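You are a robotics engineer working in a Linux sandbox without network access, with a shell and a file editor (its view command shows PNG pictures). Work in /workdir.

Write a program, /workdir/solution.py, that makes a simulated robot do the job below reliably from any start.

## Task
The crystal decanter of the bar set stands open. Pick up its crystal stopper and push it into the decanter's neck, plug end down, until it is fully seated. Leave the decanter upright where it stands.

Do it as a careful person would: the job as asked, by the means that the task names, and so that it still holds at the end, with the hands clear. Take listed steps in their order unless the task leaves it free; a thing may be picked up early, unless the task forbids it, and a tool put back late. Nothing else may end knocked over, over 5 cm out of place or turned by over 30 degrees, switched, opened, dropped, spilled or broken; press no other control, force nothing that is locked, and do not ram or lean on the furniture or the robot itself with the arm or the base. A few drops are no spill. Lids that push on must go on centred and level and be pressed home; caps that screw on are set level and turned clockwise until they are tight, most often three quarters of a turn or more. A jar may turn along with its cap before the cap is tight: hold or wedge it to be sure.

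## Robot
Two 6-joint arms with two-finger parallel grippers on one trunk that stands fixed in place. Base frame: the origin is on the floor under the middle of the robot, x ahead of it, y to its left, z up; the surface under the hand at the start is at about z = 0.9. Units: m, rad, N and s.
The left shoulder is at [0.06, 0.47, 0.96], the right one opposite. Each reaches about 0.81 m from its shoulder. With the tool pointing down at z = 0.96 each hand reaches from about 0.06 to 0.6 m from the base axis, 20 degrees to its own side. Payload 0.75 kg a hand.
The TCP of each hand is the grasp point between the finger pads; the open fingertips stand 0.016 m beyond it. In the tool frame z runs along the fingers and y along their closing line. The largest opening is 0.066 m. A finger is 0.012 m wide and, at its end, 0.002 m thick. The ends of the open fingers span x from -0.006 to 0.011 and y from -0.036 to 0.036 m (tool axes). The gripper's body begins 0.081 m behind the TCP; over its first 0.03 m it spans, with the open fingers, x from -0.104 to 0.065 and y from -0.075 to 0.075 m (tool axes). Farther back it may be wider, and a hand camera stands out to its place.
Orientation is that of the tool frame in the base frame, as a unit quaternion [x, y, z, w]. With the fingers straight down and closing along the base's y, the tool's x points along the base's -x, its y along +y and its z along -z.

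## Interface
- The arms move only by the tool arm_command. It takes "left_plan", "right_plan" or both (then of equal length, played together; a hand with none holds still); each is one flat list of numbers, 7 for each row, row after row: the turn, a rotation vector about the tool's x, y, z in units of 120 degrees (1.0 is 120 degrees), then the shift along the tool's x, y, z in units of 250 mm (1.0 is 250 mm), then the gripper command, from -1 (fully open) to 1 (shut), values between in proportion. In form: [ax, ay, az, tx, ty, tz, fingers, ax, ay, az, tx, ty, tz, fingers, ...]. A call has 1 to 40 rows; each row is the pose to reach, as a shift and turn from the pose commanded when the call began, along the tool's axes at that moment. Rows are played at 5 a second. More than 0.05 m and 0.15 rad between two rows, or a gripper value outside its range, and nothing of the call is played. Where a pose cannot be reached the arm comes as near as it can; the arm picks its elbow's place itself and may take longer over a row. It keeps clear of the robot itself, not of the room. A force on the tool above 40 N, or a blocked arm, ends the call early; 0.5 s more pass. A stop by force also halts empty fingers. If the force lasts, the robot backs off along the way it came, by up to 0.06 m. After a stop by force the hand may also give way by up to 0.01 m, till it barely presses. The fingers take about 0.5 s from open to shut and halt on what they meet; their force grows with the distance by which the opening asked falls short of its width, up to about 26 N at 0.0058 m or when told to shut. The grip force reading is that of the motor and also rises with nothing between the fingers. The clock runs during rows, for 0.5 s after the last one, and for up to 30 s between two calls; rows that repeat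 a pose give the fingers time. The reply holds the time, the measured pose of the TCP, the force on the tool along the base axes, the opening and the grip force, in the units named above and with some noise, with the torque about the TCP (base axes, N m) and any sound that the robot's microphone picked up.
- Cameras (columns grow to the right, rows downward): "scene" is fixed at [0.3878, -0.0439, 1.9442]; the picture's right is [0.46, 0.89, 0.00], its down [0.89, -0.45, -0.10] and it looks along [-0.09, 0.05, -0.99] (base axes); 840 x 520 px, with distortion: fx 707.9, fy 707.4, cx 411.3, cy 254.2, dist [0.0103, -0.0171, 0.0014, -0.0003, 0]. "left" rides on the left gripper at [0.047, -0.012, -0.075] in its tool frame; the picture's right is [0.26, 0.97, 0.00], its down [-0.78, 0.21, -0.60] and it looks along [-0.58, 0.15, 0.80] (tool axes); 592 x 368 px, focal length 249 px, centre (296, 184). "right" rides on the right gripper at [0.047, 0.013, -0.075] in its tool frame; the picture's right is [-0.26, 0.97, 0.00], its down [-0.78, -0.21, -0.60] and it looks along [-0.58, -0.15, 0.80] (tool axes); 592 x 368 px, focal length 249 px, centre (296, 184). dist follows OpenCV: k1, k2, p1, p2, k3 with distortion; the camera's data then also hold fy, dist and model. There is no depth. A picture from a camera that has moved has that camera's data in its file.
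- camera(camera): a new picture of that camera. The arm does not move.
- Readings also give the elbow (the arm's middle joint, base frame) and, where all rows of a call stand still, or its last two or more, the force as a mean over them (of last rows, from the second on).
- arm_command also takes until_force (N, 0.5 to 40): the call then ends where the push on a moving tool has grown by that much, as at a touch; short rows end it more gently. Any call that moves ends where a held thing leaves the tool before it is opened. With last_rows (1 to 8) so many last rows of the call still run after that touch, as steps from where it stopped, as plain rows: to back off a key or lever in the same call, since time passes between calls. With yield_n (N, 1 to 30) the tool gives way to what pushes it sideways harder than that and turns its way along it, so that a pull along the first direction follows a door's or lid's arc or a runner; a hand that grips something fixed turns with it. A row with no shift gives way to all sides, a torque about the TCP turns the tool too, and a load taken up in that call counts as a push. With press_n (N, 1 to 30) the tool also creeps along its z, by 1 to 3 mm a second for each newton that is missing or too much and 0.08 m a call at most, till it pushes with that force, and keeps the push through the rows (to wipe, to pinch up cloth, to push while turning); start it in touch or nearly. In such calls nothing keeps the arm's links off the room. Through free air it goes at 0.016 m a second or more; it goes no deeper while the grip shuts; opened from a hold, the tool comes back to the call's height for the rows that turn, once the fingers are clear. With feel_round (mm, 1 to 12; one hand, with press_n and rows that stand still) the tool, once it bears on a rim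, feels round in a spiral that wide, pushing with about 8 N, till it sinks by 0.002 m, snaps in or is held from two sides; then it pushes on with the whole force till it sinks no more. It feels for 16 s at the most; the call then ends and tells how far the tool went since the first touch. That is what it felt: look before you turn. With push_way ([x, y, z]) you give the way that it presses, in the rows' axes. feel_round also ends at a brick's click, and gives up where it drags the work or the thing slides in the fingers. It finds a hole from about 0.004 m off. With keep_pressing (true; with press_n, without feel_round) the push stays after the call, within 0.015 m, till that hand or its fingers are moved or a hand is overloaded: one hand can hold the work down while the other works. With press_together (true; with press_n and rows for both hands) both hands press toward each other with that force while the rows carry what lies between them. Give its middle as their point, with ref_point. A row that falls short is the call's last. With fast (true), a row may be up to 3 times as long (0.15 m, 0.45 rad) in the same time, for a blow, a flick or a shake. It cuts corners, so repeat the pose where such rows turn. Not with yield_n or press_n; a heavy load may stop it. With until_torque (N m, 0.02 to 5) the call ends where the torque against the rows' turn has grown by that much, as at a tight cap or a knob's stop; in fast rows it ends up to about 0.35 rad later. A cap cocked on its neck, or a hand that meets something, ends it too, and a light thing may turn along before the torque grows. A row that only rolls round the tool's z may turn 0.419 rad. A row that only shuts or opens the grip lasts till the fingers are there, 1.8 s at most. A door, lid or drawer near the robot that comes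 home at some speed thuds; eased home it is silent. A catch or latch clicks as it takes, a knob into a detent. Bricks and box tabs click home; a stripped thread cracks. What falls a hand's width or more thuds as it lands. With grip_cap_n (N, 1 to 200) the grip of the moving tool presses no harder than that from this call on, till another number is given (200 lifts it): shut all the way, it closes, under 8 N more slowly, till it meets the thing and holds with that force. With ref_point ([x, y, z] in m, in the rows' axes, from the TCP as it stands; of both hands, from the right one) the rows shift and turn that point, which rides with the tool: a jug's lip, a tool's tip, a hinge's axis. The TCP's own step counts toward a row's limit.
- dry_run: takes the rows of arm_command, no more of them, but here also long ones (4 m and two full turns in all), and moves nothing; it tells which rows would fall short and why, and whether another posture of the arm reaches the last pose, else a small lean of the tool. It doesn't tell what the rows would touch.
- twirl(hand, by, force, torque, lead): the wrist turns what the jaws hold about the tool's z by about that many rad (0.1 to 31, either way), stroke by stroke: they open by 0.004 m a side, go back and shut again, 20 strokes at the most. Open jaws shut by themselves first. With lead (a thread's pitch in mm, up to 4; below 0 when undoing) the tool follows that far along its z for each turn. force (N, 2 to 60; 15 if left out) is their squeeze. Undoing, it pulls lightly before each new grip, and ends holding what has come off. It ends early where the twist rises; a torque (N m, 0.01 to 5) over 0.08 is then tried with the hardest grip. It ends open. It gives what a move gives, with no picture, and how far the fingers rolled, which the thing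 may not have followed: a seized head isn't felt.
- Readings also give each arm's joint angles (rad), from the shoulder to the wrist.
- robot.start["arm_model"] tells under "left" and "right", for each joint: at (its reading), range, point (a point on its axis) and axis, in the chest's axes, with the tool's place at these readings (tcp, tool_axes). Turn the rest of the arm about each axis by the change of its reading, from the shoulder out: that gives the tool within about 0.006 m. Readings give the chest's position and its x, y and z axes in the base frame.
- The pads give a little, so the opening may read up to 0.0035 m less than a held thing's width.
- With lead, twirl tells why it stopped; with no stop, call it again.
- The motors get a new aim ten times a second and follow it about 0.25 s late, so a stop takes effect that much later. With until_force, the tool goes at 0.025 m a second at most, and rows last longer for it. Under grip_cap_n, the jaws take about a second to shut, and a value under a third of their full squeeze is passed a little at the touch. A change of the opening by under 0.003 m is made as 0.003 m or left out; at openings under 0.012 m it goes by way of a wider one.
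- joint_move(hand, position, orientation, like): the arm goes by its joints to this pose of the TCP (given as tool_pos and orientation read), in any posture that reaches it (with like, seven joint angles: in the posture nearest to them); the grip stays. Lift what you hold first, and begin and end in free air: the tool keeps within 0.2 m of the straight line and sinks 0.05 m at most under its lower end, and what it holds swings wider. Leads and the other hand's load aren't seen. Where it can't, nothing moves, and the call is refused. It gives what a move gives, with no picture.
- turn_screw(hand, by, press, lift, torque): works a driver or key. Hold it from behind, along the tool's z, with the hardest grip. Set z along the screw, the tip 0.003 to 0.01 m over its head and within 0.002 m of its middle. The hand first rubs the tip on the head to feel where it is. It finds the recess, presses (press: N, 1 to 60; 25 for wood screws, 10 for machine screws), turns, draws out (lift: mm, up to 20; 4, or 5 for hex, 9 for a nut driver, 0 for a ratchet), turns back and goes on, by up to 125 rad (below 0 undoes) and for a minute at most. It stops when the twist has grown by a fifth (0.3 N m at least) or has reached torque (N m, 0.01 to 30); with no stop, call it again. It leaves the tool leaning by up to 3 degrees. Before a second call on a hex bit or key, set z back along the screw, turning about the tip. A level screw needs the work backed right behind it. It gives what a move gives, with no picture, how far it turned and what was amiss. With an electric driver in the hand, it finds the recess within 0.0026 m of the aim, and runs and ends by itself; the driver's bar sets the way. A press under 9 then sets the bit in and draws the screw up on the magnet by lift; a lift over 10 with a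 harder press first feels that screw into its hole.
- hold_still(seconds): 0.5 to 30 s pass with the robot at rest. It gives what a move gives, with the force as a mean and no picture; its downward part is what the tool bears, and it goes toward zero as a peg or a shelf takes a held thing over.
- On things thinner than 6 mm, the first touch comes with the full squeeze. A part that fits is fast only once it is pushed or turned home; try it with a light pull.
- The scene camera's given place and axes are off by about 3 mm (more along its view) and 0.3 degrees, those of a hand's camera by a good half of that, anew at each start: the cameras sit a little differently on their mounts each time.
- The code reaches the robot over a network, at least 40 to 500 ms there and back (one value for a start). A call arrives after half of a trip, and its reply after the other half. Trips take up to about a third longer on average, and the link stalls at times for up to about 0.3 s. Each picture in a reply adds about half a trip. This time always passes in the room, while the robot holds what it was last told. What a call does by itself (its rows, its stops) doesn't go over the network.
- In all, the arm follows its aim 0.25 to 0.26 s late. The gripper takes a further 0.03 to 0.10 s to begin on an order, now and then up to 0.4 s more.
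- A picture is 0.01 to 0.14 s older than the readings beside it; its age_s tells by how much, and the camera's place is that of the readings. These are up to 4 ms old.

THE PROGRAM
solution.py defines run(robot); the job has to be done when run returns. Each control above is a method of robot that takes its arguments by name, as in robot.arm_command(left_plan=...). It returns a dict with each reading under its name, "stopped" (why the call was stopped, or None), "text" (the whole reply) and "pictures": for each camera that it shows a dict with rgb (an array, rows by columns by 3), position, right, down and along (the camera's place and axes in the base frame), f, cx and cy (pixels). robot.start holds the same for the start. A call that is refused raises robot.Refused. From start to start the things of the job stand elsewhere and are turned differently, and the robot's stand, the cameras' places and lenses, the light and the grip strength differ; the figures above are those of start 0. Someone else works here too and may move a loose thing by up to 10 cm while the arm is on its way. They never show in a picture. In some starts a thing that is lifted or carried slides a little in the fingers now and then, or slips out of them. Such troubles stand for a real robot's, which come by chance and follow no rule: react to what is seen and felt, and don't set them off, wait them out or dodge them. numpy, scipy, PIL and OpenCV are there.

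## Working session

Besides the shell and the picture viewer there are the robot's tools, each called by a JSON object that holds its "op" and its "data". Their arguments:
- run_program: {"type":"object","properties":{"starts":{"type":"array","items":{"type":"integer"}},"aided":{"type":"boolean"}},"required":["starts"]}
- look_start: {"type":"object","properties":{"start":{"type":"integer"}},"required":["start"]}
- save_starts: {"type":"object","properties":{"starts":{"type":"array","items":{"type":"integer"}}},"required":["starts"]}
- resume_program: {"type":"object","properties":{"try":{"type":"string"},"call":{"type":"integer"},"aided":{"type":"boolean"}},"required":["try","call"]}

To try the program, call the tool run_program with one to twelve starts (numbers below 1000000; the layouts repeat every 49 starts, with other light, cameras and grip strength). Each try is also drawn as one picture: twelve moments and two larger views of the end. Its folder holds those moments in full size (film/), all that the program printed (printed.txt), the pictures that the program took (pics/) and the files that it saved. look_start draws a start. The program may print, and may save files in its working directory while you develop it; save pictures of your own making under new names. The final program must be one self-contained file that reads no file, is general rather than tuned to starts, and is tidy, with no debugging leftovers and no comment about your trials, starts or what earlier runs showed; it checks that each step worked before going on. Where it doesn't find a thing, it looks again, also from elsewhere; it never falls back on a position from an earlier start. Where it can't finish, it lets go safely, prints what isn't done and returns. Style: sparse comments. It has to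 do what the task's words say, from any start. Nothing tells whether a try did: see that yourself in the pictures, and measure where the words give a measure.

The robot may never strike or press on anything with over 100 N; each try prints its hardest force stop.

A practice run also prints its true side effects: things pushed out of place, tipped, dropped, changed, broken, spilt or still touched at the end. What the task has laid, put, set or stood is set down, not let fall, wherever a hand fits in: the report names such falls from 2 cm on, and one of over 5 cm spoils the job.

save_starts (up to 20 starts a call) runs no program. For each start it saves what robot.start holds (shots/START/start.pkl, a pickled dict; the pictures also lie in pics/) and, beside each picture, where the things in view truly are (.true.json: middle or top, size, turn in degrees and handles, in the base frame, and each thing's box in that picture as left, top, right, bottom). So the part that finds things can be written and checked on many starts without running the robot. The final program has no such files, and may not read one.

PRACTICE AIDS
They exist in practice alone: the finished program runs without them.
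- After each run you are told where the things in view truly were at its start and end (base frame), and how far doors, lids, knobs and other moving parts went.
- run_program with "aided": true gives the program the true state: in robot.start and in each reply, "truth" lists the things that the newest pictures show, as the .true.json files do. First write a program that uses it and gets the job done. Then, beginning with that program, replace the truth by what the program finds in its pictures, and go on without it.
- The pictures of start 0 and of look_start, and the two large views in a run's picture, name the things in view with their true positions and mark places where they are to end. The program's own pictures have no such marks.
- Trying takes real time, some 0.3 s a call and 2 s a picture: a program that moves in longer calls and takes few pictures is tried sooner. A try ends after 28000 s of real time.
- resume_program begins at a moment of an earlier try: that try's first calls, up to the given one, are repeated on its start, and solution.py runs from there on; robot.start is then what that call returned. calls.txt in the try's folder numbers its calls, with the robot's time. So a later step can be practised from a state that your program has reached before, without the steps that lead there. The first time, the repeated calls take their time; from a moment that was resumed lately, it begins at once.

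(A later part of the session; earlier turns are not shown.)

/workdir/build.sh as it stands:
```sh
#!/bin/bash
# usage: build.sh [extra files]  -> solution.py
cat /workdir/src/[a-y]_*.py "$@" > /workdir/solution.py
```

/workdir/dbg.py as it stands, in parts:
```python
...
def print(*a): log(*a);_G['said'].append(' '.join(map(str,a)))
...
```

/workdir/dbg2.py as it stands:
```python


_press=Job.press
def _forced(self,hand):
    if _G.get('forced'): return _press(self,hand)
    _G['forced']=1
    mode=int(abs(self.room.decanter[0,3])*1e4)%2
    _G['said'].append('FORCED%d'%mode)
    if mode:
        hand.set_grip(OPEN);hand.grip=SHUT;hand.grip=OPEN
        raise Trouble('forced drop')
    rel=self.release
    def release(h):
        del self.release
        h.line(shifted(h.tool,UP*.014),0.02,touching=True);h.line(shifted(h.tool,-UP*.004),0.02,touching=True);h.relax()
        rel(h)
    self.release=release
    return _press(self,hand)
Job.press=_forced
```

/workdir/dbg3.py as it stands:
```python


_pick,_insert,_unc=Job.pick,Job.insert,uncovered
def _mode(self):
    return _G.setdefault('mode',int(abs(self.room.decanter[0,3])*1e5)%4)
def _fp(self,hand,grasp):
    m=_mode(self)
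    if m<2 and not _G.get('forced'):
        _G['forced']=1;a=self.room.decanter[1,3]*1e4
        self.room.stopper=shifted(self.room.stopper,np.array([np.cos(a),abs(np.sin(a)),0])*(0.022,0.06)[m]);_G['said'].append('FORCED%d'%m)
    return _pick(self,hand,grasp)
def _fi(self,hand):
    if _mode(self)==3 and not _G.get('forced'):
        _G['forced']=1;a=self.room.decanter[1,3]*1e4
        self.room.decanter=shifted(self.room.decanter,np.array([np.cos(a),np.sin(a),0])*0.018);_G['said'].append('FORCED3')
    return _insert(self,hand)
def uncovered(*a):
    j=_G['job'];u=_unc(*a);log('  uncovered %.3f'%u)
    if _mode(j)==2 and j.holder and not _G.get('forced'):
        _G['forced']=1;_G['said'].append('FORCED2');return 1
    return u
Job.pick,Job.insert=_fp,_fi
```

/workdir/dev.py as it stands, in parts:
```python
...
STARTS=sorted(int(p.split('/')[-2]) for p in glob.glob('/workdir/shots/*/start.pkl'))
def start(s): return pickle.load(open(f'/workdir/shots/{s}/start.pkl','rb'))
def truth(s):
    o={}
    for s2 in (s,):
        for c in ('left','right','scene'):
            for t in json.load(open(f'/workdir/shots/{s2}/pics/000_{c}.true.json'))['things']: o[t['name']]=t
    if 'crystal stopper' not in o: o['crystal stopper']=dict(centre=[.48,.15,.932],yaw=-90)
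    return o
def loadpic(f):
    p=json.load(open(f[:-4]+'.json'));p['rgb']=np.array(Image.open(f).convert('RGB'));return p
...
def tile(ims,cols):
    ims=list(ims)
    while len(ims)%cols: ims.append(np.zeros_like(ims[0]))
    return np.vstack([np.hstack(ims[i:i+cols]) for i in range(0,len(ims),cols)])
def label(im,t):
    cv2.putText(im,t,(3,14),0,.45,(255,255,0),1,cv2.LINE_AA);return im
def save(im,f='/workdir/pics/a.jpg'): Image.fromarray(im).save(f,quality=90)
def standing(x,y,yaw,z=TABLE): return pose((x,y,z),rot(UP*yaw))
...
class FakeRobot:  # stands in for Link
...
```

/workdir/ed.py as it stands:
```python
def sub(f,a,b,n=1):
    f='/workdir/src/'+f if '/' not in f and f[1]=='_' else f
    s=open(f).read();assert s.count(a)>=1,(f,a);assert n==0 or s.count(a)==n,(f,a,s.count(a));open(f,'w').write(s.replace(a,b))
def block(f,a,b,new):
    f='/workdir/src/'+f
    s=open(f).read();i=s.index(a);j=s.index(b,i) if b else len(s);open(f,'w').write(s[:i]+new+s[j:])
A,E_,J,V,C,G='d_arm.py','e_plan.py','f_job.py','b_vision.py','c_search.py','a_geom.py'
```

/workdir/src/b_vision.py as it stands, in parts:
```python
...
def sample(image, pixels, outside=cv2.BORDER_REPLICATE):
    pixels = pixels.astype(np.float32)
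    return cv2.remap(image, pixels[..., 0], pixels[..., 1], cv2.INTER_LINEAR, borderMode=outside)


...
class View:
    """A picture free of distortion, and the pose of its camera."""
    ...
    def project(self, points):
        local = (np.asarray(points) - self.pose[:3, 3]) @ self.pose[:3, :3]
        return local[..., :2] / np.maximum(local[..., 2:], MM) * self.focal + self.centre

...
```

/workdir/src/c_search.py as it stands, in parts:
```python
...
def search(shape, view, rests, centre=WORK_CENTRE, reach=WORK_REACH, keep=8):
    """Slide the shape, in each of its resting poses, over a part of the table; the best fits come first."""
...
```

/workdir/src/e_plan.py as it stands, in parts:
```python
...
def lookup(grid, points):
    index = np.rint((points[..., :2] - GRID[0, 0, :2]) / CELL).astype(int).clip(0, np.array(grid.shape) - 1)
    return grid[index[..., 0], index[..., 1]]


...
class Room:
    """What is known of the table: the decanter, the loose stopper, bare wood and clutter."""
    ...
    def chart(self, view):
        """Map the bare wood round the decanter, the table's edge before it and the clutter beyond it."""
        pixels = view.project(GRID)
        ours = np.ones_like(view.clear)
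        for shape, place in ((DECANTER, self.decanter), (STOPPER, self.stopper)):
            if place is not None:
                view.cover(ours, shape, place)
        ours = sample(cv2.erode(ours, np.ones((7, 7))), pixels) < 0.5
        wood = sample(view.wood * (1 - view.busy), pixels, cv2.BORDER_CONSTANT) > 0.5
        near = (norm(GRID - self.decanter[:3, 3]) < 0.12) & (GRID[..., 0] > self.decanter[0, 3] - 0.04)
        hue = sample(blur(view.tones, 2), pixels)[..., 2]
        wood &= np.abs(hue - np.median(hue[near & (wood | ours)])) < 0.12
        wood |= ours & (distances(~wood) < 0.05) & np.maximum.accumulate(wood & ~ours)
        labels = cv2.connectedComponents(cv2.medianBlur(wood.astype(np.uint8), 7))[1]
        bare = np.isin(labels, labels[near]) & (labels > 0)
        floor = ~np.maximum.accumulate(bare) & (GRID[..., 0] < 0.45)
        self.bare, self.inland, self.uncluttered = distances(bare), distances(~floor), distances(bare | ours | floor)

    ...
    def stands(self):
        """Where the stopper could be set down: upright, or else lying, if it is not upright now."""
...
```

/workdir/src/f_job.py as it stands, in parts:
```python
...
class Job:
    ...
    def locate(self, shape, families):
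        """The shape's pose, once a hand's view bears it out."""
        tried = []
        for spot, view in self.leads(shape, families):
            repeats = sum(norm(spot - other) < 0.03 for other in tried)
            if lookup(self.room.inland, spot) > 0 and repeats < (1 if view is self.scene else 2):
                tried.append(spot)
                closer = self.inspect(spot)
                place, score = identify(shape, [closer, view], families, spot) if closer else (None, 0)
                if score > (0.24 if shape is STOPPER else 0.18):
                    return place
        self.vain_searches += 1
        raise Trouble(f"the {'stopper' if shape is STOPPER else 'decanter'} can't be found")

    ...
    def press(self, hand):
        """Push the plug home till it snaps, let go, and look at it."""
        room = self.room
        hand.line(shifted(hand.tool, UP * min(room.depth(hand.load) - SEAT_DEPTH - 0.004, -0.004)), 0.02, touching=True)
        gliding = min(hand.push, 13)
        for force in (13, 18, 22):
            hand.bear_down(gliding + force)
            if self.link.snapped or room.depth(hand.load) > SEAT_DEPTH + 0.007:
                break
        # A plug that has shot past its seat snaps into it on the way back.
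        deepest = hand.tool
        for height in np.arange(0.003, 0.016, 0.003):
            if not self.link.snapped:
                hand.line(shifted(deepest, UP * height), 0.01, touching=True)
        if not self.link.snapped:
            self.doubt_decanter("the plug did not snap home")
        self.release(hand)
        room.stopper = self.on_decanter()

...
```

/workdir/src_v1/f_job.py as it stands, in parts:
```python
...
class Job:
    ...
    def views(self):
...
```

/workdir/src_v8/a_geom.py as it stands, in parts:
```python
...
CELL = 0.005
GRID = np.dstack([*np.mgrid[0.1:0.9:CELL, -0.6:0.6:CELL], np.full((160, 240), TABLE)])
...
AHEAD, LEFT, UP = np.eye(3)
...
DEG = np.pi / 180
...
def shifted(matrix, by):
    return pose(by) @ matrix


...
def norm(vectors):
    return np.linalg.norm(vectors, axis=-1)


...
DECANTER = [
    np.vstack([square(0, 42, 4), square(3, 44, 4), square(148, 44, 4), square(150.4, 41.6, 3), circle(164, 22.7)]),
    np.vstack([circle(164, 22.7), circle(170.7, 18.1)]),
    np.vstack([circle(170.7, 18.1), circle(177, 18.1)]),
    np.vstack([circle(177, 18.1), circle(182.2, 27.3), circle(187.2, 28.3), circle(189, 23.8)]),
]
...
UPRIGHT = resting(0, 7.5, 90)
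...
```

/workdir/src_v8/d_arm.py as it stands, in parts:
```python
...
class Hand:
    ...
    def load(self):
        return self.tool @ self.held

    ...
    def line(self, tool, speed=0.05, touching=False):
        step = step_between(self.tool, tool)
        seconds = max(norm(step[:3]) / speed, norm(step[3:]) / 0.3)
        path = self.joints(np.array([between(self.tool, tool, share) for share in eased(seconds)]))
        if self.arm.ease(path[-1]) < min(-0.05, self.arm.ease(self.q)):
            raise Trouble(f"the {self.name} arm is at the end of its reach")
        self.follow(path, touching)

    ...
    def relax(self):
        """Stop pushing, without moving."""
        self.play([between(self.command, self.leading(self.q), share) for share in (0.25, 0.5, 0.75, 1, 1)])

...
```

{"op": "run_program", "data": {"starts": [23,72,30,38,45,31], "aided": true}}

```text
start 23: the program ran to its end; ended at 481 s after 243 calls; force stops 0; side effects: none; picture: runs/049_start23/film.png
truly, at the start (base frame, m): crystal decanter middle [0.472, -0.02, 0.994], turned 15.0 degrees; crystal stopper middle [0.43, 0.15, 0.932], turned -90.0 degrees
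truly, at the end (base frame, m): crystal decanter middle [0.472, -0.02, 0.994], turned 14.0 degrees; sticky notes middle [0.585, 0.355, 0.905], turned -108.0 degrees; felt buffing block middle [0.625, 0.465, 0.916], turned -15.0 degrees
truly, parts that move: tablet lid turns from 0 (shut) to 126 (open) degrees: 126.5 at the start, 126.5 to 126.5 on the way, 126.5 at the end
sur; picL; setL; picR; insR; v; FORCED; Trouble: forced no snap.; setR; sur; on_; picR; insR; Trouble: the stopper has turned in the fingers.; setR; picR; insR; Trouble: the stopper slipped out of the fingers.; sur; picR; setR; sur; picR; insR; Trouble: the stopper slipped out of the fingers.; sur; picR; insR; v; preR; on_; The stopper is seated. | ([0.472, -0.02, 1.099], 0)

start 72: the program ran to its end; ended at 255 s after 116 calls; force stops 0; side effects: none; picture: runs/049_start72/film.png
truly, at the start (base frame, m): crystal decanter middle [0.472, -0.02, 0.994], turned 15.0 degrees; crystal stopper middle [0.43, 0.15, 0.932], turned -90.0 degrees; sticky notes middle [0.585, 0.355, 0.905], turned -108.0 degrees; stoneware mug middle [0.682, 0.243, 0.955], turned -90.0 degrees
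truly, at the end (base frame, m): crystal decanter middle [0.472, -0.02, 0.994], turned 15.0 degrees; sticky notes middle [0.585, 0.355, 0.905], turned -108.0 degrees; felt buffing block middle [0.625, 0.465, 0.916], turned -15.0 degrees
truly, parts that move: tablet lid turns from 0 (shut) to 126 (open) degrees: 126.5 at the start, 126.5 to 126.5 on the way, 126.5 at the end
sur; picL; insL; v; FORCED; Trouble: forced no snap.; setL; sur; on_; picL; setL; Trouble: the stopper slipped out of the fingers.; sur; picL; insL; v; preL; on_; The stopper is seated. | ([0.472, -0.02, 1.099], 0)

start 30: the program ran to its end; ended at 209 s after 112 calls; force stops 0; side effects: none; picture: runs/049_start30/film.png
truly, at the start (base frame, m): crystal decanter middle [0.439, -0.092, 0.994], turned -42.0 degrees; crystal stopper middle [0.48, 0.2, 0.932], turned -90.0 degrees; sticky notes middle [0.635, 0.405, 0.905], turned -108.0 degrees; felt buffing block middle [0.675, 0.515, 0.916], turned -15.0 degrees
truly, at the end (base frame, m): crystal decanter middle [0.438, -0.092, 0.994], turned -41.0 degrees; crystal stopper middle [0.438, -0.092, 1.099], turned -159.0 degrees
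truly, parts that move: tablet lid turns from 0 (shut) to 126 (open) degrees: 126.5 at the start, 126.5 to 126.5 on the way, 126.5 at the end
sur; picL; setL; picR; insR; v; FORCED; Trouble: forced no snap.; setR; sur; on_; picR; insR; v; preR; on_; The stopper is seated. | ([0.438, -0.092, 1.099], 0)

start 38: the program ran to its end; ended at 209 s after 116 calls; force stops 0; side effects: none; picture: runs/049_start38/film.png
truly, at the start (base frame, m): crystal decanter middle [0.513, -0.08, 0.994], turned 98.0 degrees; crystal stopper middle [0.48, 0.15, 0.932], turned -90.0 degrees; sticky notes middle [0.635, 0.355, 0.905], turned -108.0 degrees; felt buffing block middle [0.675, 0.465, 0.916], turned -15.0 degrees
truly, at the end (base frame, m): crystal decanter middle [0.513, -0.08, 0.994], turned 98.0 degrees
truly, parts that move: tablet lid turns from 0 (shut) to 126 (open) degrees: 126.5 at the start, 126.5 to 126.5 on the way, 126.5 at the end
sur; picL; setL; picR; insR; v; FORCED; Trouble: forced no snap.; setR; sur; on_; picR; insR; v; preR; on_; The stopper is seated. | ([0.513, -0.08, 1.099], 0)

start 45: the program ran to its end; ended at 198 s after 94 calls; force stops 0; side effects: none; picture: runs/049_start45/film.png
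truly, at the start (base frame, m): crystal decanter middle [0.349, -0.203, 0.994], turned 114.0 degrees; felt buffing block middle [0.575, 0.415, 0.916], turned -15.0 degrees; sticky notes middle [0.535, 0.305, 0.905], turned -108.0 degrees; crystal stopper middle [0.38, 0.1, 0.932], turned -90.0 degrees; granite tooling slab middle [0.605, 0.625, 0.92], turned -90.0 degrees
truly, at the end (base frame, m): crystal decanter middle [0.349, -0.204, 0.994], turned 115.0 degrees; crystal stopper middle [0.349, -0.204, 1.099], turned -160.0 degrees; felt buffing block middle [0.575, 0.415, 0.916], turned -15.0 degrees; sticky notes middle [0.535, 0.305, 0.905], turned -108.0 degrees
truly, parts that move: tablet lid turns from 0 (shut) to 126 (open) degrees: 126.5 at the start, 126.5 to 126.5 on the way, 126.5 at the end
sur; picR; insR; v; FORCED; Trouble: forced no snap.; setR; sur; on_; picR; insR; v; preR; on_; The stopper is seated. | ([0.349, -0.204, 1.099], 0)

start 31: the program ran to its end; ended at 394 s after 210 calls; force stops 0; side effects: none; picture: runs/049_start31/film.png
truly, at the start (base frame, m): crystal decanter middle [0.503, -0.18, 0.994], turned 8.0 degrees; crystal stopper middle [0.48, 0.1, 0.932], turned -90.0 degrees
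truly, at the end (base frame, m): crystal decanter middle [0.503, -0.18, 0.994], turned 8.0 degrees; crystal stopper middle [0.503, -0.18, 1.099], turned -145.0 degrees
truly, parts that move: tablet lid turns from 0 (shut) to 126 (open) degrees: 126.5 at the start, 126.5 to 126.5 on the way, 126.5 at the end
sur; picL; setL; picR; Trouble: the stopper slipped out of the fingers.; sur; picL; setL; sur; picL; setL; picR; insR; v; FORCED; Trouble: forced no snap.; setR; sur; on_; picR; insR; v; v; v; preR; on_; The stopper is seated. | ([0.503, -0.18, 1.099], 0)
```

```bash
cd /workdir && cp -r src src_v9 && sed -i "s/return _G.setdefault('mode',int(abs(self.room.decanter\[0,3\])\*1e5)%4)/return _G.setdefault('mode',(0,2,2,3,3,1)[int(abs(self.room.decanter[0,3])*1e5)%6])/" dbg3.py && ./build.sh dbg.py dbg3.py
```

```text
(no output)
```

{"op": "run_program", "data": {"starts": [6,39,9,21,33,25,17,42], "aided": true}}

```text
start 6: the program ran to its end; ended at 135 s after 58 calls; force stops 0; side effects: none; picture: runs/050_start6/film.png
truly, at the start (base frame, m): crystal decanter middle [0.331, -0.024, 0.994], turned -173.0 degrees; crystal stopper middle [0.38, 0.15, 0.932], turned -90.0 degrees; cut glass tumbler middle [0.628, -0.274, 0.958], turned -69.0 degrees
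truly, at the end (base frame, m): crystal decanter middle [0.331, -0.024, 0.994], turned -173.0 degrees
truly, parts that move: tablet lid turns from 0 (shut) to 126 (open) degrees: 126.5 at the start, 126.5 to 126.5 on the way, 126.5 at the end
sur; FORCED1; picL; Trouble: the stopper is not where it was.; sur; picL; insL; v; preL; on_; The stopper is seated. | ([0.331, -0.024, 1.099], 0)

start 39: the program ran to its end; ended at 128 s after 60 calls; force stops 0; side effects: none; picture: runs/050_start39/film.png
truly, at the start (base frame, m): crystal decanter middle [0.346, 0.053, 0.994], turned 119.0 degrees; crystal stopper middle [0.43, 0.2, 0.932], turned -90.0 degrees
truly, at the end (base frame, m): crystal decanter middle [0.346, 0.054, 0.994], turned 118.0 degrees; sticky notes middle [0.585, 0.405, 0.905], turned -108.0 degrees; crystal stopper middle [0.346, 0.054, 1.099], turned -12.0 degrees
truly, parts that move: tablet lid turns from 0 (shut) to 126 (open) degrees: 126.5 at the start, 126.5 to 126.5 on the way, 126.5 at the end
sur; FORCED0; picL; Trouble: the stopper is not where it was.; sur; picL; insL; v; preL; on_; The stopper is seated. | ([0.346, 0.054, 1.099], 0)

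start 9: the program ran to its end; ended at 169 s after 81 calls; force stops 0; side effects: none; picture: runs/050_start9/film.png
truly, at the start (base frame, m): crystal decanter middle [0.399, 0.011, 0.994], turned 180.0 degrees; crystal stopper middle [0.43, 0.1, 0.932], turned -90.0 degrees
truly, at the end (base frame, m): crystal decanter middle [0.399, 0.011, 0.994], turned 180.0 degrees
truly, parts that move: tablet lid turns from 0 (shut) to 126 (open) degrees: 126.5 at the start, 126.5 to 126.5 on the way, 126.5 at the end
sur; picL; FORCED3; insL; Trouble: the decanter is not where it was.; setL; sur; picL; insL; v; preL; on_; The stopper is seated. | ([0.399, 0.011, 1.099], 0)

start 21: the program ran to its end; ended at 239 s after 123 calls; force stops 0; side effects: none; picture: runs/050_start21/film.png
truly, at the start (base frame, m): crystal decanter middle [0.446, -0.105, 0.994], turned 105.0 degrees; sticky notes middle [0.535, 0.405, 0.905], turned -108.0 degrees; crystal stopper middle [0.38, 0.2, 0.932], turned -90.0 degrees; felt buffing block middle [0.575, 0.515, 0.916], turned -15.0 degrees; stoneware mug middle [0.632, 0.293, 0.955], turned -90.0 degrees
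truly, at the end (base frame, m): crystal decanter middle [0.446, -0.105, 0.994], turned 105.0 degrees; sticky notes middle [0.535, 0.405, 0.905], turned -108.0 degrees; crystal stopper middle [0.446, -0.105, 1.099], turned -150.0 degrees; felt buffing block middle [0.575, 0.515, 0.916], turned -15.0 degrees
truly, parts that move: tablet lid turns from 0 (shut) to 126 (open) degrees: 126.5 at the start, 126.5 to 126.5 on the way, 126.5 at the end
sur; picL; Trouble: the stopper slipped out of the fingers.; sur; picL; setL; picR; setR; Trouble: the stopper slipped out of the fingers.; sur; picR; FORCED3; insR; v; preR; on_; The stopper is seated. | ([0.446, -0.105, 1.099], 0)

start 33: the program ran to its end; ended at 201 s after 108 calls; force stops 0; side effects: none; picture: runs/050_start33/film.png
truly, at the start (base frame, m): crystal decanter middle [0.349, -0.157, 0.994], turned -65.0 degrees; sticky notes middle [0.535, 0.355, 0.905], turned -108.0 degrees; felt buffing block middle [0.575, 0.465, 0.916], turned -15.0 degrees; crystal stopper middle [0.38, 0.15, 0.932], turned -90.0 degrees; cut glass tumbler middle [0.628, -0.274, 0.958], turned -69.0 degrees; leather coaster middle [0.63, -0.275, 0.911], turned -90.0 degrees
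truly, at the end (base frame, m): crystal decanter middle [0.349, -0.157, 0.994], turned -64.0 degrees; crystal stopper middle [0.349, -0.157, 1.099], turned -55.0 degrees; sticky notes middle [0.535, 0.355, 0.905], turned -108.0 degrees; felt buffing block middle [0.575, 0.465, 0.916], turned -15.0 degrees
truly, parts that move: tablet lid turns from 0 (shut) to 126 (open) degrees: 126.5 at the start, 126.5 to 126.5 on the way, 126.5 at the end
sur; picL; setL; picR; FORCED3; insR; Trouble: the decanter is not where it was.; setR; sur; picR; insR; v; preR; on_; The stopper is seated. | ([0.349, -0.157, 1.099], 0)

start 25: the program ran to its end; ended at 325 s after 154 calls; force stops 0; side effects: none; picture: runs/050_start25/film.png
truly, at the start (base frame, m): crystal decanter middle [0.492, -0.063, 0.994], turned 159.0 degrees
truly, at the end (base frame, m): crystal decanter middle [0.492, -0.063, 0.994], turned 159.0 degrees
truly, parts that move: tablet lid turns from 0 (shut) to 126 (open) degrees: 126.5 at the start, 126.5 to 126.5 on the way, 126.5 at the end
sur; picL; Trouble: the stopper slipped out of the fingers.; Trouble: the left arm did not get there (stopped in row 1 (left hand): the held thing left the tool; the commanded pose is now the measured one).; sur; picL; setL; picR; FORCED3; insR; Trouble: the stopper slipped out of the fingers.; sur; picR; setR; picR; insR; v; preR; on_; The stopper is seated. | ([0.492, -0.063, 1.099], 0)

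start 17: the program ran to its end; ended at 194 s after 115 calls; force stops 0; side effects: none; picture: runs/050_start17/film.png
truly, at the start (base frame, m): crystal decanter middle [0.317, 0.031, 0.994], turned -128.0 degrees; crystal stopper middle [0.38, 0.15, 0.932], turned -90.0 degrees; sticky notes middle [0.535, 0.355, 0.905], turned -108.0 degrees; stoneware mug middle [0.632, 0.243, 0.955], turned -90.0 degrees; cut glass tumbler middle [0.628, -0.274, 0.958], turned -69.0 degrees
truly, at the end (base frame, m): crystal decanter middle [0.317, 0.031, 0.994], turned -129.0 degrees
truly, parts that move: tablet lid turns from 0 (shut) to 126 (open) degrees: 126.5 at the start, 126.5 to 126.5 on the way, 126.5 at the end
sur; picL; FORCED2; Trouble: the decanter has been moved.; setL; sur; picL; insL; v; preL; pop; on_; picL; insL; v; preL; on_; The stopper is seated. | ([0.317, 0.031, 1.099], 0)

start 42: the program ran to its end; ended at 171 s after 87 calls; force stops 0; side effects: none; picture: runs/050_start42/film.png
truly, at the start (base frame, m): crystal decanter middle [0.41, -0.143, 0.994], turned -36.0 degrees; crystal stopper middle [0.38, 0.2, 0.932], turned -90.0 degrees; sticky notes middle [0.535, 0.405, 0.905], turned -108.0 degrees; felt buffing block middle [0.575, 0.515, 0.916], turned -15.0 degrees; stoneware mug middle [0.632, 0.293, 0.955], turned -90.0 degrees
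truly, at the end (base frame, m): crystal decanter middle [0.41, -0.143, 0.994], turned -36.0 degrees; crystal stopper middle [0.41, -0.143, 1.099], turned -60.0 degrees; sticky notes middle [0.535, 0.405, 0.905], turned -108.0 degrees; felt buffing block middle [0.575, 0.515, 0.916], turned -15.0 degrees
truly, parts that move: tablet lid turns from 0 (shut) to 126 (open) degrees: 126.5 at the start, 126.5 to 126.5 on the way, 126.5 at the end
sur; FORCED0; picL; Trouble: the stopper is not where it was.; sur; picL; setL; picR; insR; v; preR; on_; The stopper is seated. | ([0.41, -0.143, 1.099], 0)
```

```bash
cd /workdir && for f in $(grep -l "heard: pop" runs/0[345]*/log.txt); do n=$(grep -n "heard: pop" $f | head -1); echo "$f $(echo $n | cut -c1-140)"; done | grep -v "<pick" | tail -22; for r in 050_start17 047_start3; do grep -B6 -A3 -m1 "rise heard: pop\|release heard: pop\|press heard: pop" runs/$r/log.txt | cut -c1-140; echo; done; grep -c "== press" runs/0[345]*/log.txt | awk -F: '{s+=$2} END {print s}'
```

```text
runs/033_start43/log.txt 78: call 54 t 117.7 [0.4318, -0.0795, 1.1254] [-11.5, -12.1, -13.1] 0.0604 heard: pop
runs/033_start44/log.txt 81: call 59 t 139.3 [0.4144, -0.1101, 1.1352] [-2.9, -2.8, -11.2] 0.0605 heard: pop
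runs/033_start47/log.txt 76: call 57 t 128.8 [0.3763, -0.1132, 1.1255] [-9.0, -9.7, -12.0] 0.0604 heard: pop
runs/033_start48/log.txt 79: call 55 t 128.9 [0.4377, 0.028, 1.1274] [-11.0, 12.6, -11.4] 0.0603 heard: pop
runs/042_start204/log.txt 192: call 127 t 249.3 [0.4437, 0.0331, 1.1355] [-9.7, 19.4, -6.0] 0.0661 elbow 0.661 follow<line<settle heard: pop
runs/043_start255/log.txt 59: call 36 t 73.6 [0.3657, -0.0798, 1.1287] [-0.8, 2.7, -9.6] 0.0605 elbow 1.398 follow<line<rise heard: pop
runs/043_start268/log.txt 101: call 73 t 140.9 [0.4696, -0.0226, 1.1259] [-3.0, -3.4, -9.2] 0.0604 elbow 1.326 follow<line<rise heard: pop
runs/047_start3/log.txt 419: call 321 t 631.0 [0.4999, 0.0383, 1.1175] [-3.9, 4.9, -10.4] 0.066 elbow 1.358 follow<line<rise heard: pop
runs/050_start17/log.txt 106: call 72 t 131.7 [0.3199, 0.0277, 1.1248] [-5.7, 14.5, -7.9] 0.066 elbow 1.433 follow<line<rise heard: pop
  settle 1 [ 0.2 -0.7  1.  -0.2  0.1 -0.1]
    call 68 t 123.8 [0.3216, 0.0256, 1.1275] [6.4, -18.3, 6.3] 0.0604 elbow 1.323 follow<line<insert 
== press t 123.8 call 68 left
    call 69 t 125.6 [0.3206, 0.0254, 1.1177] [4.0, -17.1, 7.0] 0.0604 elbow 1.377 follow<line<press 
    call 70 t 128.5 [0.3196, 0.0268, 1.1166] [-3.1, 7.5, -7.2] 0.0604 elbow 1.463 bear_down<press<g heard: snap | stopped in row 12 (left ha
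    call 71 t 130.3 [0.3196, 0.0269, 1.1167] [-2.0, 6.9, -5.8] 0.066 elbow 1.461 set_grip<release<press 
    call 72 t 131.7 [0.3199, 0.0277, 1.1248] [-5.7, 14.5, -7.9] 0.066 elbow 1.433 follow<line<rise heard: pop
    call 73 t 133.1 [0.3207, 0.0282, 1.1361] [-6.8, 14.4, -9.7] 0.066 elbow 1.386 follow<line<rise 
    call 74 t 134.9 [0.3186, 0.0273, 1.1621] [-2.3, 11.0, -4.5] 0.066 elbow 1.286 follow<line<rise 
    call 75 t 136.8 [0.3033, 0.0383, 1.181] [2.2, -1.6, -7.4] 0.066 elbow 1.276 follow<line<release 

    call 315 t 617.8 [0.4984, 0.0364, 1.1079] [-2.4, 2.1, -2.9] 0.0604 elbow 1.339 bear_down<press<g stopped in row 15 (left hand): the forc
    call 316 t 621.5 [0.4984, 0.0345, 1.1058] [-4.0, 4.3, -3.5] 0.0604 elbow 1.408 bear_down<press<g stopped in row 14 (left hand): the forc
    call 317 t 623.2 [0.4973, 0.035, 1.1061] [-4.7, 3.9, -10.1] 0.0604 elbow 1.4 follow<line<press 
    call 318 t 625.1 [0.4977, 0.035, 1.1087] [-5.4, 6.2, -10.7] 0.0604 elbow 1.393 follow<line<press 
    call 319 t 627.2 [0.4975, 0.0342, 1.112] [-2.8, -0.2, -7.5] 0.0604 elbow 1.384 follow<line<press heard: snap
    call 320 t 629.3 [0.4989, 0.0361, 1.1129] [-3.3, 2.4, -7.7] 0.066 elbow 1.379 set_grip<release<press 
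    call 321 t 631.0 [0.4999, 0.0383, 1.1175] [-3.9, 4.9, -10.4] 0.066 elbow 1.358 follow<line<rise heard: pop
    call 322 t 632.9 [0.4971, 0.0341, 1.1341] [-4.8, 1.8, -10.3] 0.066 elbow 1.306 follow<line<rise 
    call 323 t 635.0 [0.5036, 0.0406, 1.1579] [-6.0, 5.1, -9.7] 0.066 elbow 1.232 follow<line<rise 
    call 324 t 637.1 [0.4865, 0.0587, 1.1707] [15.1, -14.9, 6.4] 0.066 elbow 1.321 follow<line<release 

150
```

```bash
cd /workdir && cat > /tmp/e.py <<'EOF'
from ed import *
sub(J,'''                hand.line(shifted(deepest, UP * height), 0.01, touching=True)
''','''                hand.line(shifted(deepest, UP * height), 0.01, touching=True)
                hand.relax()
''')
EOF
PYTHONPATH=. python /tmp/e.py && ./build.sh dbg.py dbg2.py
```

```text
(no output)
```

{"op": "run_program", "data": {"starts": [41,3,20,36,44,8,27,10], "aided": true}}

```text
start 41: the program ran to its end; ended at 273 s after 129 calls; force stops 0; side effects: none; picture: runs/051_start41/film.png
truly, at the start (base frame, m): crystal decanter middle [0.462, -0.022, 0.994], turned -8.0 degrees; crystal stopper middle [0.43, 0.1, 0.932], turned -90.0 degrees
truly, at the end (base frame, m): crystal decanter middle [0.462, -0.022, 0.994], turned -8.0 degrees
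truly, parts that move: tablet lid turns from 0 (shut) to 126 (open) degrees: 126.5 at the start, 126.5 to 126.5 on the way, 126.5 at the end
sur; picL; setL; Trouble: the stopper slid in the fingers.; sur; picL; insL; v; FORCED1; Trouble: forced drop.; sur; on_; picR; insR; v; preR; on_; The stopper is seated. | ([0.462, -0.022, 1.099], 0)

start 3: the program ran to its end; ended at 208 s after 107 calls; force stops 0; side effects: none; picture: runs/051_start3/film.png
truly, at the start (base frame, m): crystal decanter middle [0.503, 0.041, 0.994], turned 45.0 degrees; crystal stopper middle [0.48, 0.2, 0.932], turned -90.0 degrees
truly, at the end (base frame, m): crystal decanter middle [0.503, 0.041, 0.994], turned 45.0 degrees
truly, parts that move: tablet lid turns from 0 (shut) to 126 (open) degrees: 126.5 at the start, 126.5 to 126.5 on the way, 126.5 at the end
sur; picL; insL; v; FORCED1; Trouble: forced drop.; sur; on_; picL; insL; v; v; v; v; v; preL; on_; The stopper is seated. | ([0.503, 0.041, 1.099], 0)

start 20: the program ran to its end; ended at 990 s after 421 calls; force stops 0; side effects: none; picture: runs/051_start20/film.png
truly, at the start (base frame, m): crystal decanter middle [0.312, -0.052, 0.994], turned -100.0 degrees; crystal stopper middle [0.38, 0.1, 0.932], turned -90.0 degrees; cut glass tumbler middle [0.628, -0.324, 0.958], turned -69.0 degrees; leather coaster middle [0.631, -0.325, 0.911], turned -90.0 degrees; sticky notes middle [0.535, 0.305, 0.905], turned -108.0 degrees; stoneware mug middle [0.632, 0.193, 0.955], turned -90.0 degrees
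truly, at the end (base frame, m): crystal decanter middle [0.312, -0.052, 0.994], turned -100.0 degrees; felt buffing block middle [0.575, 0.415, 0.916], turned -15.0 degrees; crystal stopper middle [0.312, -0.052, 1.1], turned -154.0 degrees; sticky notes middle [0.535, 0.305, 0.905], turned -108.0 degrees
truly, parts that move: tablet lid turns from 0 (shut) to 126 (open) degrees: 126.5 at the start, 126.5 to 126.5 on the way, 126.5 at the end; glass cleaner trigger turns from 0 (shut) to 20 (open) degrees: -0 at the start, -0 to -0 on the way, -0 at the end
sur; picL; insL; v; FORCED1; Trouble: forced drop.; sur; Trouble: the decanter can't be found.; sur; Trouble: the decanter can't be found.; sur; Trouble: the decanter can't be found.; sur; Trouble: the decanter can't be found.; Not done: the stopper is not seated in the decanter. | ([0.312, -0.052, 1.1], 0)

start 36: the program ran to its end; ended at 320 s after 171 calls; force stops 0; side effects: none; picture: runs/051_start36/film.png
truly, at the start (base frame, m): crystal decanter middle [0.317, -0.128, 0.994], turned -179.0 degrees; sticky notes middle [0.535, 0.355, 0.905], turned -108.0 degrees; felt buffing block middle [0.575, 0.465, 0.916], turned -15.0 degrees; crystal stopper middle [0.38, 0.15, 0.932], turned -90.0 degrees; granite tooling slab middle [0.605, 0.675, 0.92], turned -90.0 degrees; cut glass tumbler middle [0.628, -0.274, 0.958], turned -69.0 degrees
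truly, at the end (base frame, m): crystal decanter middle [0.317, -0.128, 0.994], turned -179.0 degrees; crystal stopper middle [0.317, -0.128, 1.099], turned -30.0 degrees; sticky notes middle [0.535, 0.355, 0.905], turned -108.0 degrees; felt buffing block middle [0.575, 0.465, 0.916], turned -15.0 degrees
truly, parts that move: tablet lid turns from 0 (shut) to 126 (open) degrees: 126.5 at the start, 126.5 to 126.5 on the way, 126.5 at the end
sur; picL; Trouble: the stopper slipped out of the fingers.; sur; picL; setL; picR; setR; Trouble: the stopper slid in the fingers.; sur; picR; insR; v; FORCED1; Trouble: forced drop.; sur; on_; picR; insR; v; preR; on_; The stopper is seated. | ([0.317, -0.128, 1.099], 0)

start 44: the program ran to its end; ended at 234 s after 110 calls; force stops 0; side effects: none; picture: runs/051_start44/film.png
truly, at the start (base frame, m): crystal decanter middle [0.424, -0.112, 0.994], turned 164.0 degrees; crystal stopper middle [0.48, 0.1, 0.932], turned -90.0 degrees
truly, at the end (base frame, m): crystal decanter middle [0.424, -0.112, 0.994], turned 164.0 degrees; crystal stopper middle [0.424, -0.112, 1.099], turned -164.0 degrees
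truly, parts that move: tablet lid turns from 0 (shut) to 126 (open) degrees: 126.5 at the start, 126.5 to 126.5 on the way, 126.5 at the end
sur; picL; setL; picR; insR; v; FORCED1; Trouble: forced drop.; sur; on_; picR; insR; v; preR; on_; The stopper is seated. | ([0.424, -0.112, 1.099], 0)

start 8: the program ran to its end; ended at 309 s after 173 calls; force stops 0; side effects: none; picture: runs/051_start8/film.png
truly, at the start (base frame, m): crystal decanter middle [0.468, 0.046, 0.994], turned -91.0 degrees; crystal stopper middle [0.43, 0.15, 0.932], turned -90.0 degrees; sticky notes middle [0.585, 0.355, 0.905], turned -108.0 degrees
truly, at the end (base frame, m): crystal decanter middle [0.468, 0.046, 0.994], turned -92.0 degrees; sticky notes middle [0.585, 0.355, 0.905], turned -108.0 degrees; felt buffing block middle [0.625, 0.465, 0.916], turned -15.0 degrees
truly, parts that move: tablet lid turns from 0 (shut) to 126 (open) degrees: 126.5 at the start, 126.5 to 126.5 on the way, 126.5 at the end
sur; picL; Trouble: the stopper slipped out of the fingers.; sur; picL; setL; Trouble: the stopper slipped out of the fingers.; sur; picL; setL; sur; picL; insL; v; v; v; FORCED1; Trouble: forced drop.; sur; on_; picL; insL; v; preL; on_; The stopper is seated. | ([0.468, 0.046, 1.099], 0)

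start 27: the program ran to its end; ended at 406 s after 220 calls; force stops 0; side effects: none; picture: runs/051_start27/film.png
truly, at the start (base frame, m): crystal decanter middle [0.422, -0.143, 0.994], turned -43.0 degrees; crystal stopper middle [0.48, 0.15, 0.932], turned -90.0 degrees
truly, at the end (base frame, m): crystal decanter middle [0.422, -0.143, 0.994], turned -43.0 degrees; crystal stopper middle [0.422, -0.143, 1.099], turned -50.0 degrees
truly, parts that move: tablet lid turns from 0 (shut) to 126 (open) degrees: 126.5 at the start, 126.5 to 126.5 on the way, 126.5 at the end
sur; picL; setL; picR; insR; Trouble: the stopper slipped out of the fingers.; sur; nud; sur; picL; setL; sur; picL; setL; picR; insR; v; v; v; FORCED0; preR; pop; on_; picR; insR; v; v; v; preR; on_; The stopper is seated. | ([0.422, -0.143, 1.099], 0)

start 10: the program ran to its end; ended at 135 s after 81 calls; force stops 0; side effects: none; picture: runs/051_start10/film.png
truly, at the start (base frame, m): crystal decanter middle [0.378, -0.076, 0.994], turned 175.0 degrees; felt buffing block middle [0.625, 0.415, 0.916], turned -15.0 degrees; sticky notes middle [0.585, 0.305, 0.905], turned -108.0 degrees; crystal stopper middle [0.43, 0.1, 0.932], turned -90.0 degrees
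truly, at the end (base frame, m): crystal decanter middle [0.378, -0.076, 0.994], turned 175.0 degrees; crystal stopper middle [0.378, -0.076, 1.099], turned -140.0 degrees
truly, parts that move: tablet lid turns from 0 (shut) to 126 (open) degrees: 126.5 at the start, 126.5 to 126.5 on the way, 126.5 at the end
sur; picL; insL; v; FORCED1; Trouble: forced drop.; sur; on_; picR; insR; v; preR; on_; The stopper is seated. | ([0.378, -0.076, 1.099], 0)
```

```bash
cd /workdir && grep -v "    call\|TRUE" runs/051_start20/log.txt | sed -n '1,8p;/forced drop/,$p' | head -50 | cut -c1-170
```

```text
== survey t None call 0
  search 2.9s [('0.28', [310.0, -56.0], 0), ('0.19', [304.0, -59.0], 0), ('0.17', [320.0, -51.0], 0), ('0.14', [269.0, -58.0], 0)]
  look right placed [-6.   4.5  7.2  1.4 -2.3  2.8]
  identify D [ 309.6  -55.8 1004. ] ['0.27'] [ 311.7  -54.9 1004. ] 0
   tile 0 pic 2
  search 3.0s [('0.40', [377.0, 97.0], 0), ('0.28', [394.0, 98.0], 66), ('0.26', [583.0, -432.0], 66), ('0.23', [601.0, -397.0], 0)]
  look left placed [-3.1 -3.9  2.3 -1.1  0.4  1.1]
  identify S [376.8  97.  948.7] ['0.41', '0.18', '0.17', '0.15', '0.16'] [377.7  97.4 948.7] 0
Trouble: forced drop.
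== survey t 67.8 call 36
  search 1.7s [('0.27', [310.0, -56.0], 0), ('0.19', [302.0, -60.0], 0), ('0.18', [319.0, -52.0], 0), ('0.16', [276.0, -67.0], 0)]
  look left placed [-0.3 -0.5  0.6 -0.1 -0.1  0.1]
  search 1.7s [('0.20', [704.0, -19.0], 0), ('0.19', [719.0, -78.0], 0), ('0.18', [699.0, -187.0], 0), ('0.18', [719.0, -151.0], 0)]
  look right NOT PLACED [0. 0. 0. 0. 0. 0.]
  look right NOT PLACED [0. 0. 0. 0. 0. 0.]
  look right NOT PLACED [0. 0. 0. 0. 0. 0.]
  look right placed [-0.7 -0.8 -0.6 -0.2 -0.  -0.1]
  search 1.8s [('0.22', [626.0, 38.0], 0), ('0.21', [682.0, 36.0], 0), ('0.21', [656.0, 9.0], 0), ('0.21', [593.0, -43.0], 0)]
  look right NOT PLACED [0. 0. 0. 0. 0. 0.]
  look left NOT PLACED [0. 0. 0. 0. 0. 0.]
  identify D [ 626.2   37.6 1004. ] ['0.08'] [ 664.5   41.9 1004. ] 0
   tile 14 pic 22
  look left NOT PLACED [0. 0. 0. 0. 0. 0.]
  look left NOT PLACED [0. 0. 0. 0. 0. 0.]
  look left NOT PLACED [0. 0. 0. 0. 0. 0.]
  look left NOT PLACED [0. 0. 0. 0. 0. 0.]
  search 1.2s [('0.17', [559.0, 525.0], 0), ('0.16', [602.0, 484.0], 0), ('0.15', [714.0, 96.0], 0), ('0.15', [594.0, 486.0], 0)]
  look left NOT PLACED [0. 0. 0. 0. 0. 0.]
  look left NOT PLACED [0. 0. 0. 0. 0. 0.]
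  identify D [ 558.5  525.  1004. ] ['0.08'] [ 557.9  537.3 1004. ] 0
   tile 15 pic 28
  look left NOT PLACED [0. 0. 0. 0. 0. 0.]
  look left NOT PLACED [0. 0. 0. 0. 0. 0.]
  identify D [ 602.   483.5 1004. ] ['0.05'] [ 597.9  525.1 1004. ] 0
   tile 16 pic 30
  look left NOT PLACED [0. 0. 0. 0. 0. 0.]
  look right placed [-1.9 -0.2  0.2  0.1 -0.2  0.1]
  search 1.6s [('0.22', [634.0, 41.0], 0), ('0.22', [681.0, 59.0], 0), ('0.21', [704.0, 69.0], 0), ('0.19', [616.0, 16.0], 0)]
  look left NOT PLACED [0. 0. 0. 0. 0. 0.]
  look left NOT PLACED [0. 0. 0. 0. 0. 0.]
  identify D [ 633.7   41.3 1004. ] ['0.07'] [ 669.9   44.6 1004. ] 0
   tile 17 pic 34
  look left NOT PLACED [0. 0. 0. 0. 0. 0.]
  look left placed [ 0.1 -0.2  0.2 -0.  -0.  -0. ]
  search 1.2s [('0.20', [718.0, 25.0], 0), ('0.19', [668.0, 34.0], 0), ('0.17', [696.0, -184.0], 0), ('0.17', [628.0, -142.0], 0)]
  look left NOT PLACED [0. 0. 0. 0. 0. 0.]
  look right NOT PLACED [0. 0. 0. 0. 0. 0.]
  look left placed [-0.8  0.4  0.2  0.  -0.1 -0. ]
  search 1.7s [('0.19', [673.0, -41.0], 0), ('0.18', [676.0, 55.0], 0), ('0.18', [656.0, 68.0], 0), ('0.17', [621.0, 91.0], 0)]
  look right NOT PLACED [0. 0. 0. 0. 0. 0.]
```

```bash
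cd /workdir && cat > t39.py <<'EOF'
from dev import *
ims=[];o=[]
for s in STARTS:
    r=FakeRobot(s);T=truth(s);v=View(r.start['pictures']['scene'])
    if s in(25,74): T['crystal stopper']['centre']=[.53,.15]
    room=Room();t=T['crystal decanter'];room.decanter=standing(*t['centre'][:2],t['yaw']*DEG);room.stopper=standing(*T['crystal stopper']['centre'][:2],0)
    F=search(DECANTER,v,UPRIGHT[::2],room.decanter[:2,3],(.04,.04),keep=2);room.decanter=F[0][0]
    room.chart(v)
    a,b=lookup(room.inland,room.decanter[:3,3]),lookup(room.inland,room.stopper[:3,3])
    o.append((a-room.decanter[0,3],s,a,room.decanter[0,3]))
    if a<.03 or s==20:
        top=sample(v.rgb,v.project(GRID)).copy();top[room.inland<=0]//=3;top[...,1][room.bare>0]+=40
        ims.append(label(cv2.resize(top,None,fx=400/top.shape[1],fy=400/top.shape[1]),str(s)))
o.sort();print(len(o),np.array(o[:10]).round(3).tolist(),np.array(o[-3:]).round(3).tolist());print(GRID[0,0],GRID[-1,-1],CELL,len(ims))
save(tile(ims[:9],3))
EOF
python t39.py
```

```text
56 [[-0.367, 25.0, 0.125, 0.492], [-0.363, 74.0, 0.13, 0.493], [-0.359, 2.0, 0.12, 0.479], [-0.359, 31.0, 0.148, 0.507], [-0.347, 27.0, 0.075, 0.422], [-0.338, 49.0, 0.095, 0.433], [-0.333, 40.0, 0.028, 0.361], [-0.332, 43.0, 0.102, 0.434], [-0.324, 47.0, 0.06, 0.384], [-0.322, 44.0, 0.105, 0.427]] [[-0.212, 53.0, 0.112, 0.324], [-0.209, 36.0, 0.105, 0.314], [-0.171, 69.0, 0.135, 0.306]]
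[ 0.1 -0.6  0.9] [0.9 0.6 0.9] 0.005 2
```

View /workdir/pics/a.jpg

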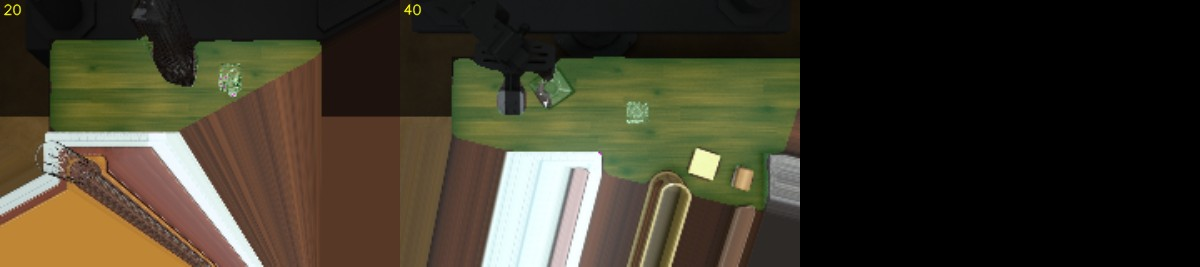

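```bash
cd /workdir && cat > /tmp/e.py <<'EOF'
from ed import *
sub(E_,'''        floor = ~np.maximum.accumulate(bare) & (GRID[..., 0] < 0.45)
''','''        table = cv2.morphologyEx(np.maximum.accumulate(bare).astype(np.uint8), cv2.MORPH_CLOSE, np.ones((1, 41)))
        floor = (table == 0) & (GRID[..., 0] < 0.45)
''')
sub(J,'''            if lookup(self.room.inland, spot) > 0 and repeats < (1 if view is self.scene else 2):
''','''            if (lookup(self.room.inland, spot) > 0 or self.vain_searches) and repeats < (1 if view is self.scene else 2):
''')
sub(J,'''            repeats = sum(norm(spot - other) < 0.03 for other in tried)
            if (lookup(self.room.inland, spot) > 0 or self.vain_searches) and repeats < (1 if view is self.scene else 2):
''','''            fresh = sum(norm(spot - other) < 0.03 for other in tried) < (1 if view is self.scene else 2)
            if fresh and (self.vain_searches or lookup(self.room.inland, spot) > 0):
''')
EOF
PYTHONPATH=. python /tmp/e.py && cat > t39.py <<'EOF'
from dev import *
ims=[];o=[]
for d in sorted(glob.glob('runs/0[345]*')):
    try: V=pickle.load(open(d+'/views.pkl','rb'))
    except Exception: continue
    W=[v for v in V if v['decanter'] is not None and v['stopper'] is not None]
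    if not W: continue
    v=View(loadpic(sorted(glob.glob(d+'/pics/*_scene.png'))[1]))
    room=Room();room.decanter,room.stopper=W[0]['decanter'],W[0]['stopper'];room.chart(v)
    a,b=lookup(room.inland,room.decanter[:3,3]),lookup(room.inland,room.stopper[:3,3])
    top=sample(v.rgb,v.project(GRID)).copy();top[room.inland<=0]//=3;top[...,1][room.bare>0]+=40
    o.append((float(a),float(b),float(lookup(room.bare,room.stopper[:3,3])),d[5:],len(room.stands()),label(cv2.resize(top,None,fx=400/top.shape[1],fy=400/top.shape[1]),d[5:])))
o.sort(key=lambda x:x[0]);print(len(o),[(round(x[0],3),x[3]) for x in o[:8]]);A=o[:3]
o.sort(key=lambda x:x[2]);print([(round(x[2],3),x[3]) for x in o[:8]]);A+=o[:3]
o.sort(key=lambda x:x[4]);print([(x[4],x[3]) for x in o[:8]]);A+=o[:2]+[x for x in o if x[3]=='051_start20']
save(tile([x[5] for x in A],3))
EOF
python t39.py
```

```text
153 [(0.07, '032_start46'), (0.07, '033_start46'), (0.07, '039_start95'), (0.08, '035_start64'), (0.08, '039_start88'), (0.08, '043_start284'), (0.08, '047_start88'), (0.08, '050_start39')]
[(0.01, '048_start1'), (0.022, '051_start20'), (0.041, '035_start70'), (0.049, '050_start6'), (0.051, '047_start30'), (0.051, '049_start30'), (0.058, '032_start7'), (0.06, '036_start74')]
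[(288, '036_start74'), (336, '047_start30'), (336, '049_start30'), (372, '051_start20'), (450, '035_start62'), (522, '032_start7'), (564, '050_start6'), (600, '048_start1')]
```

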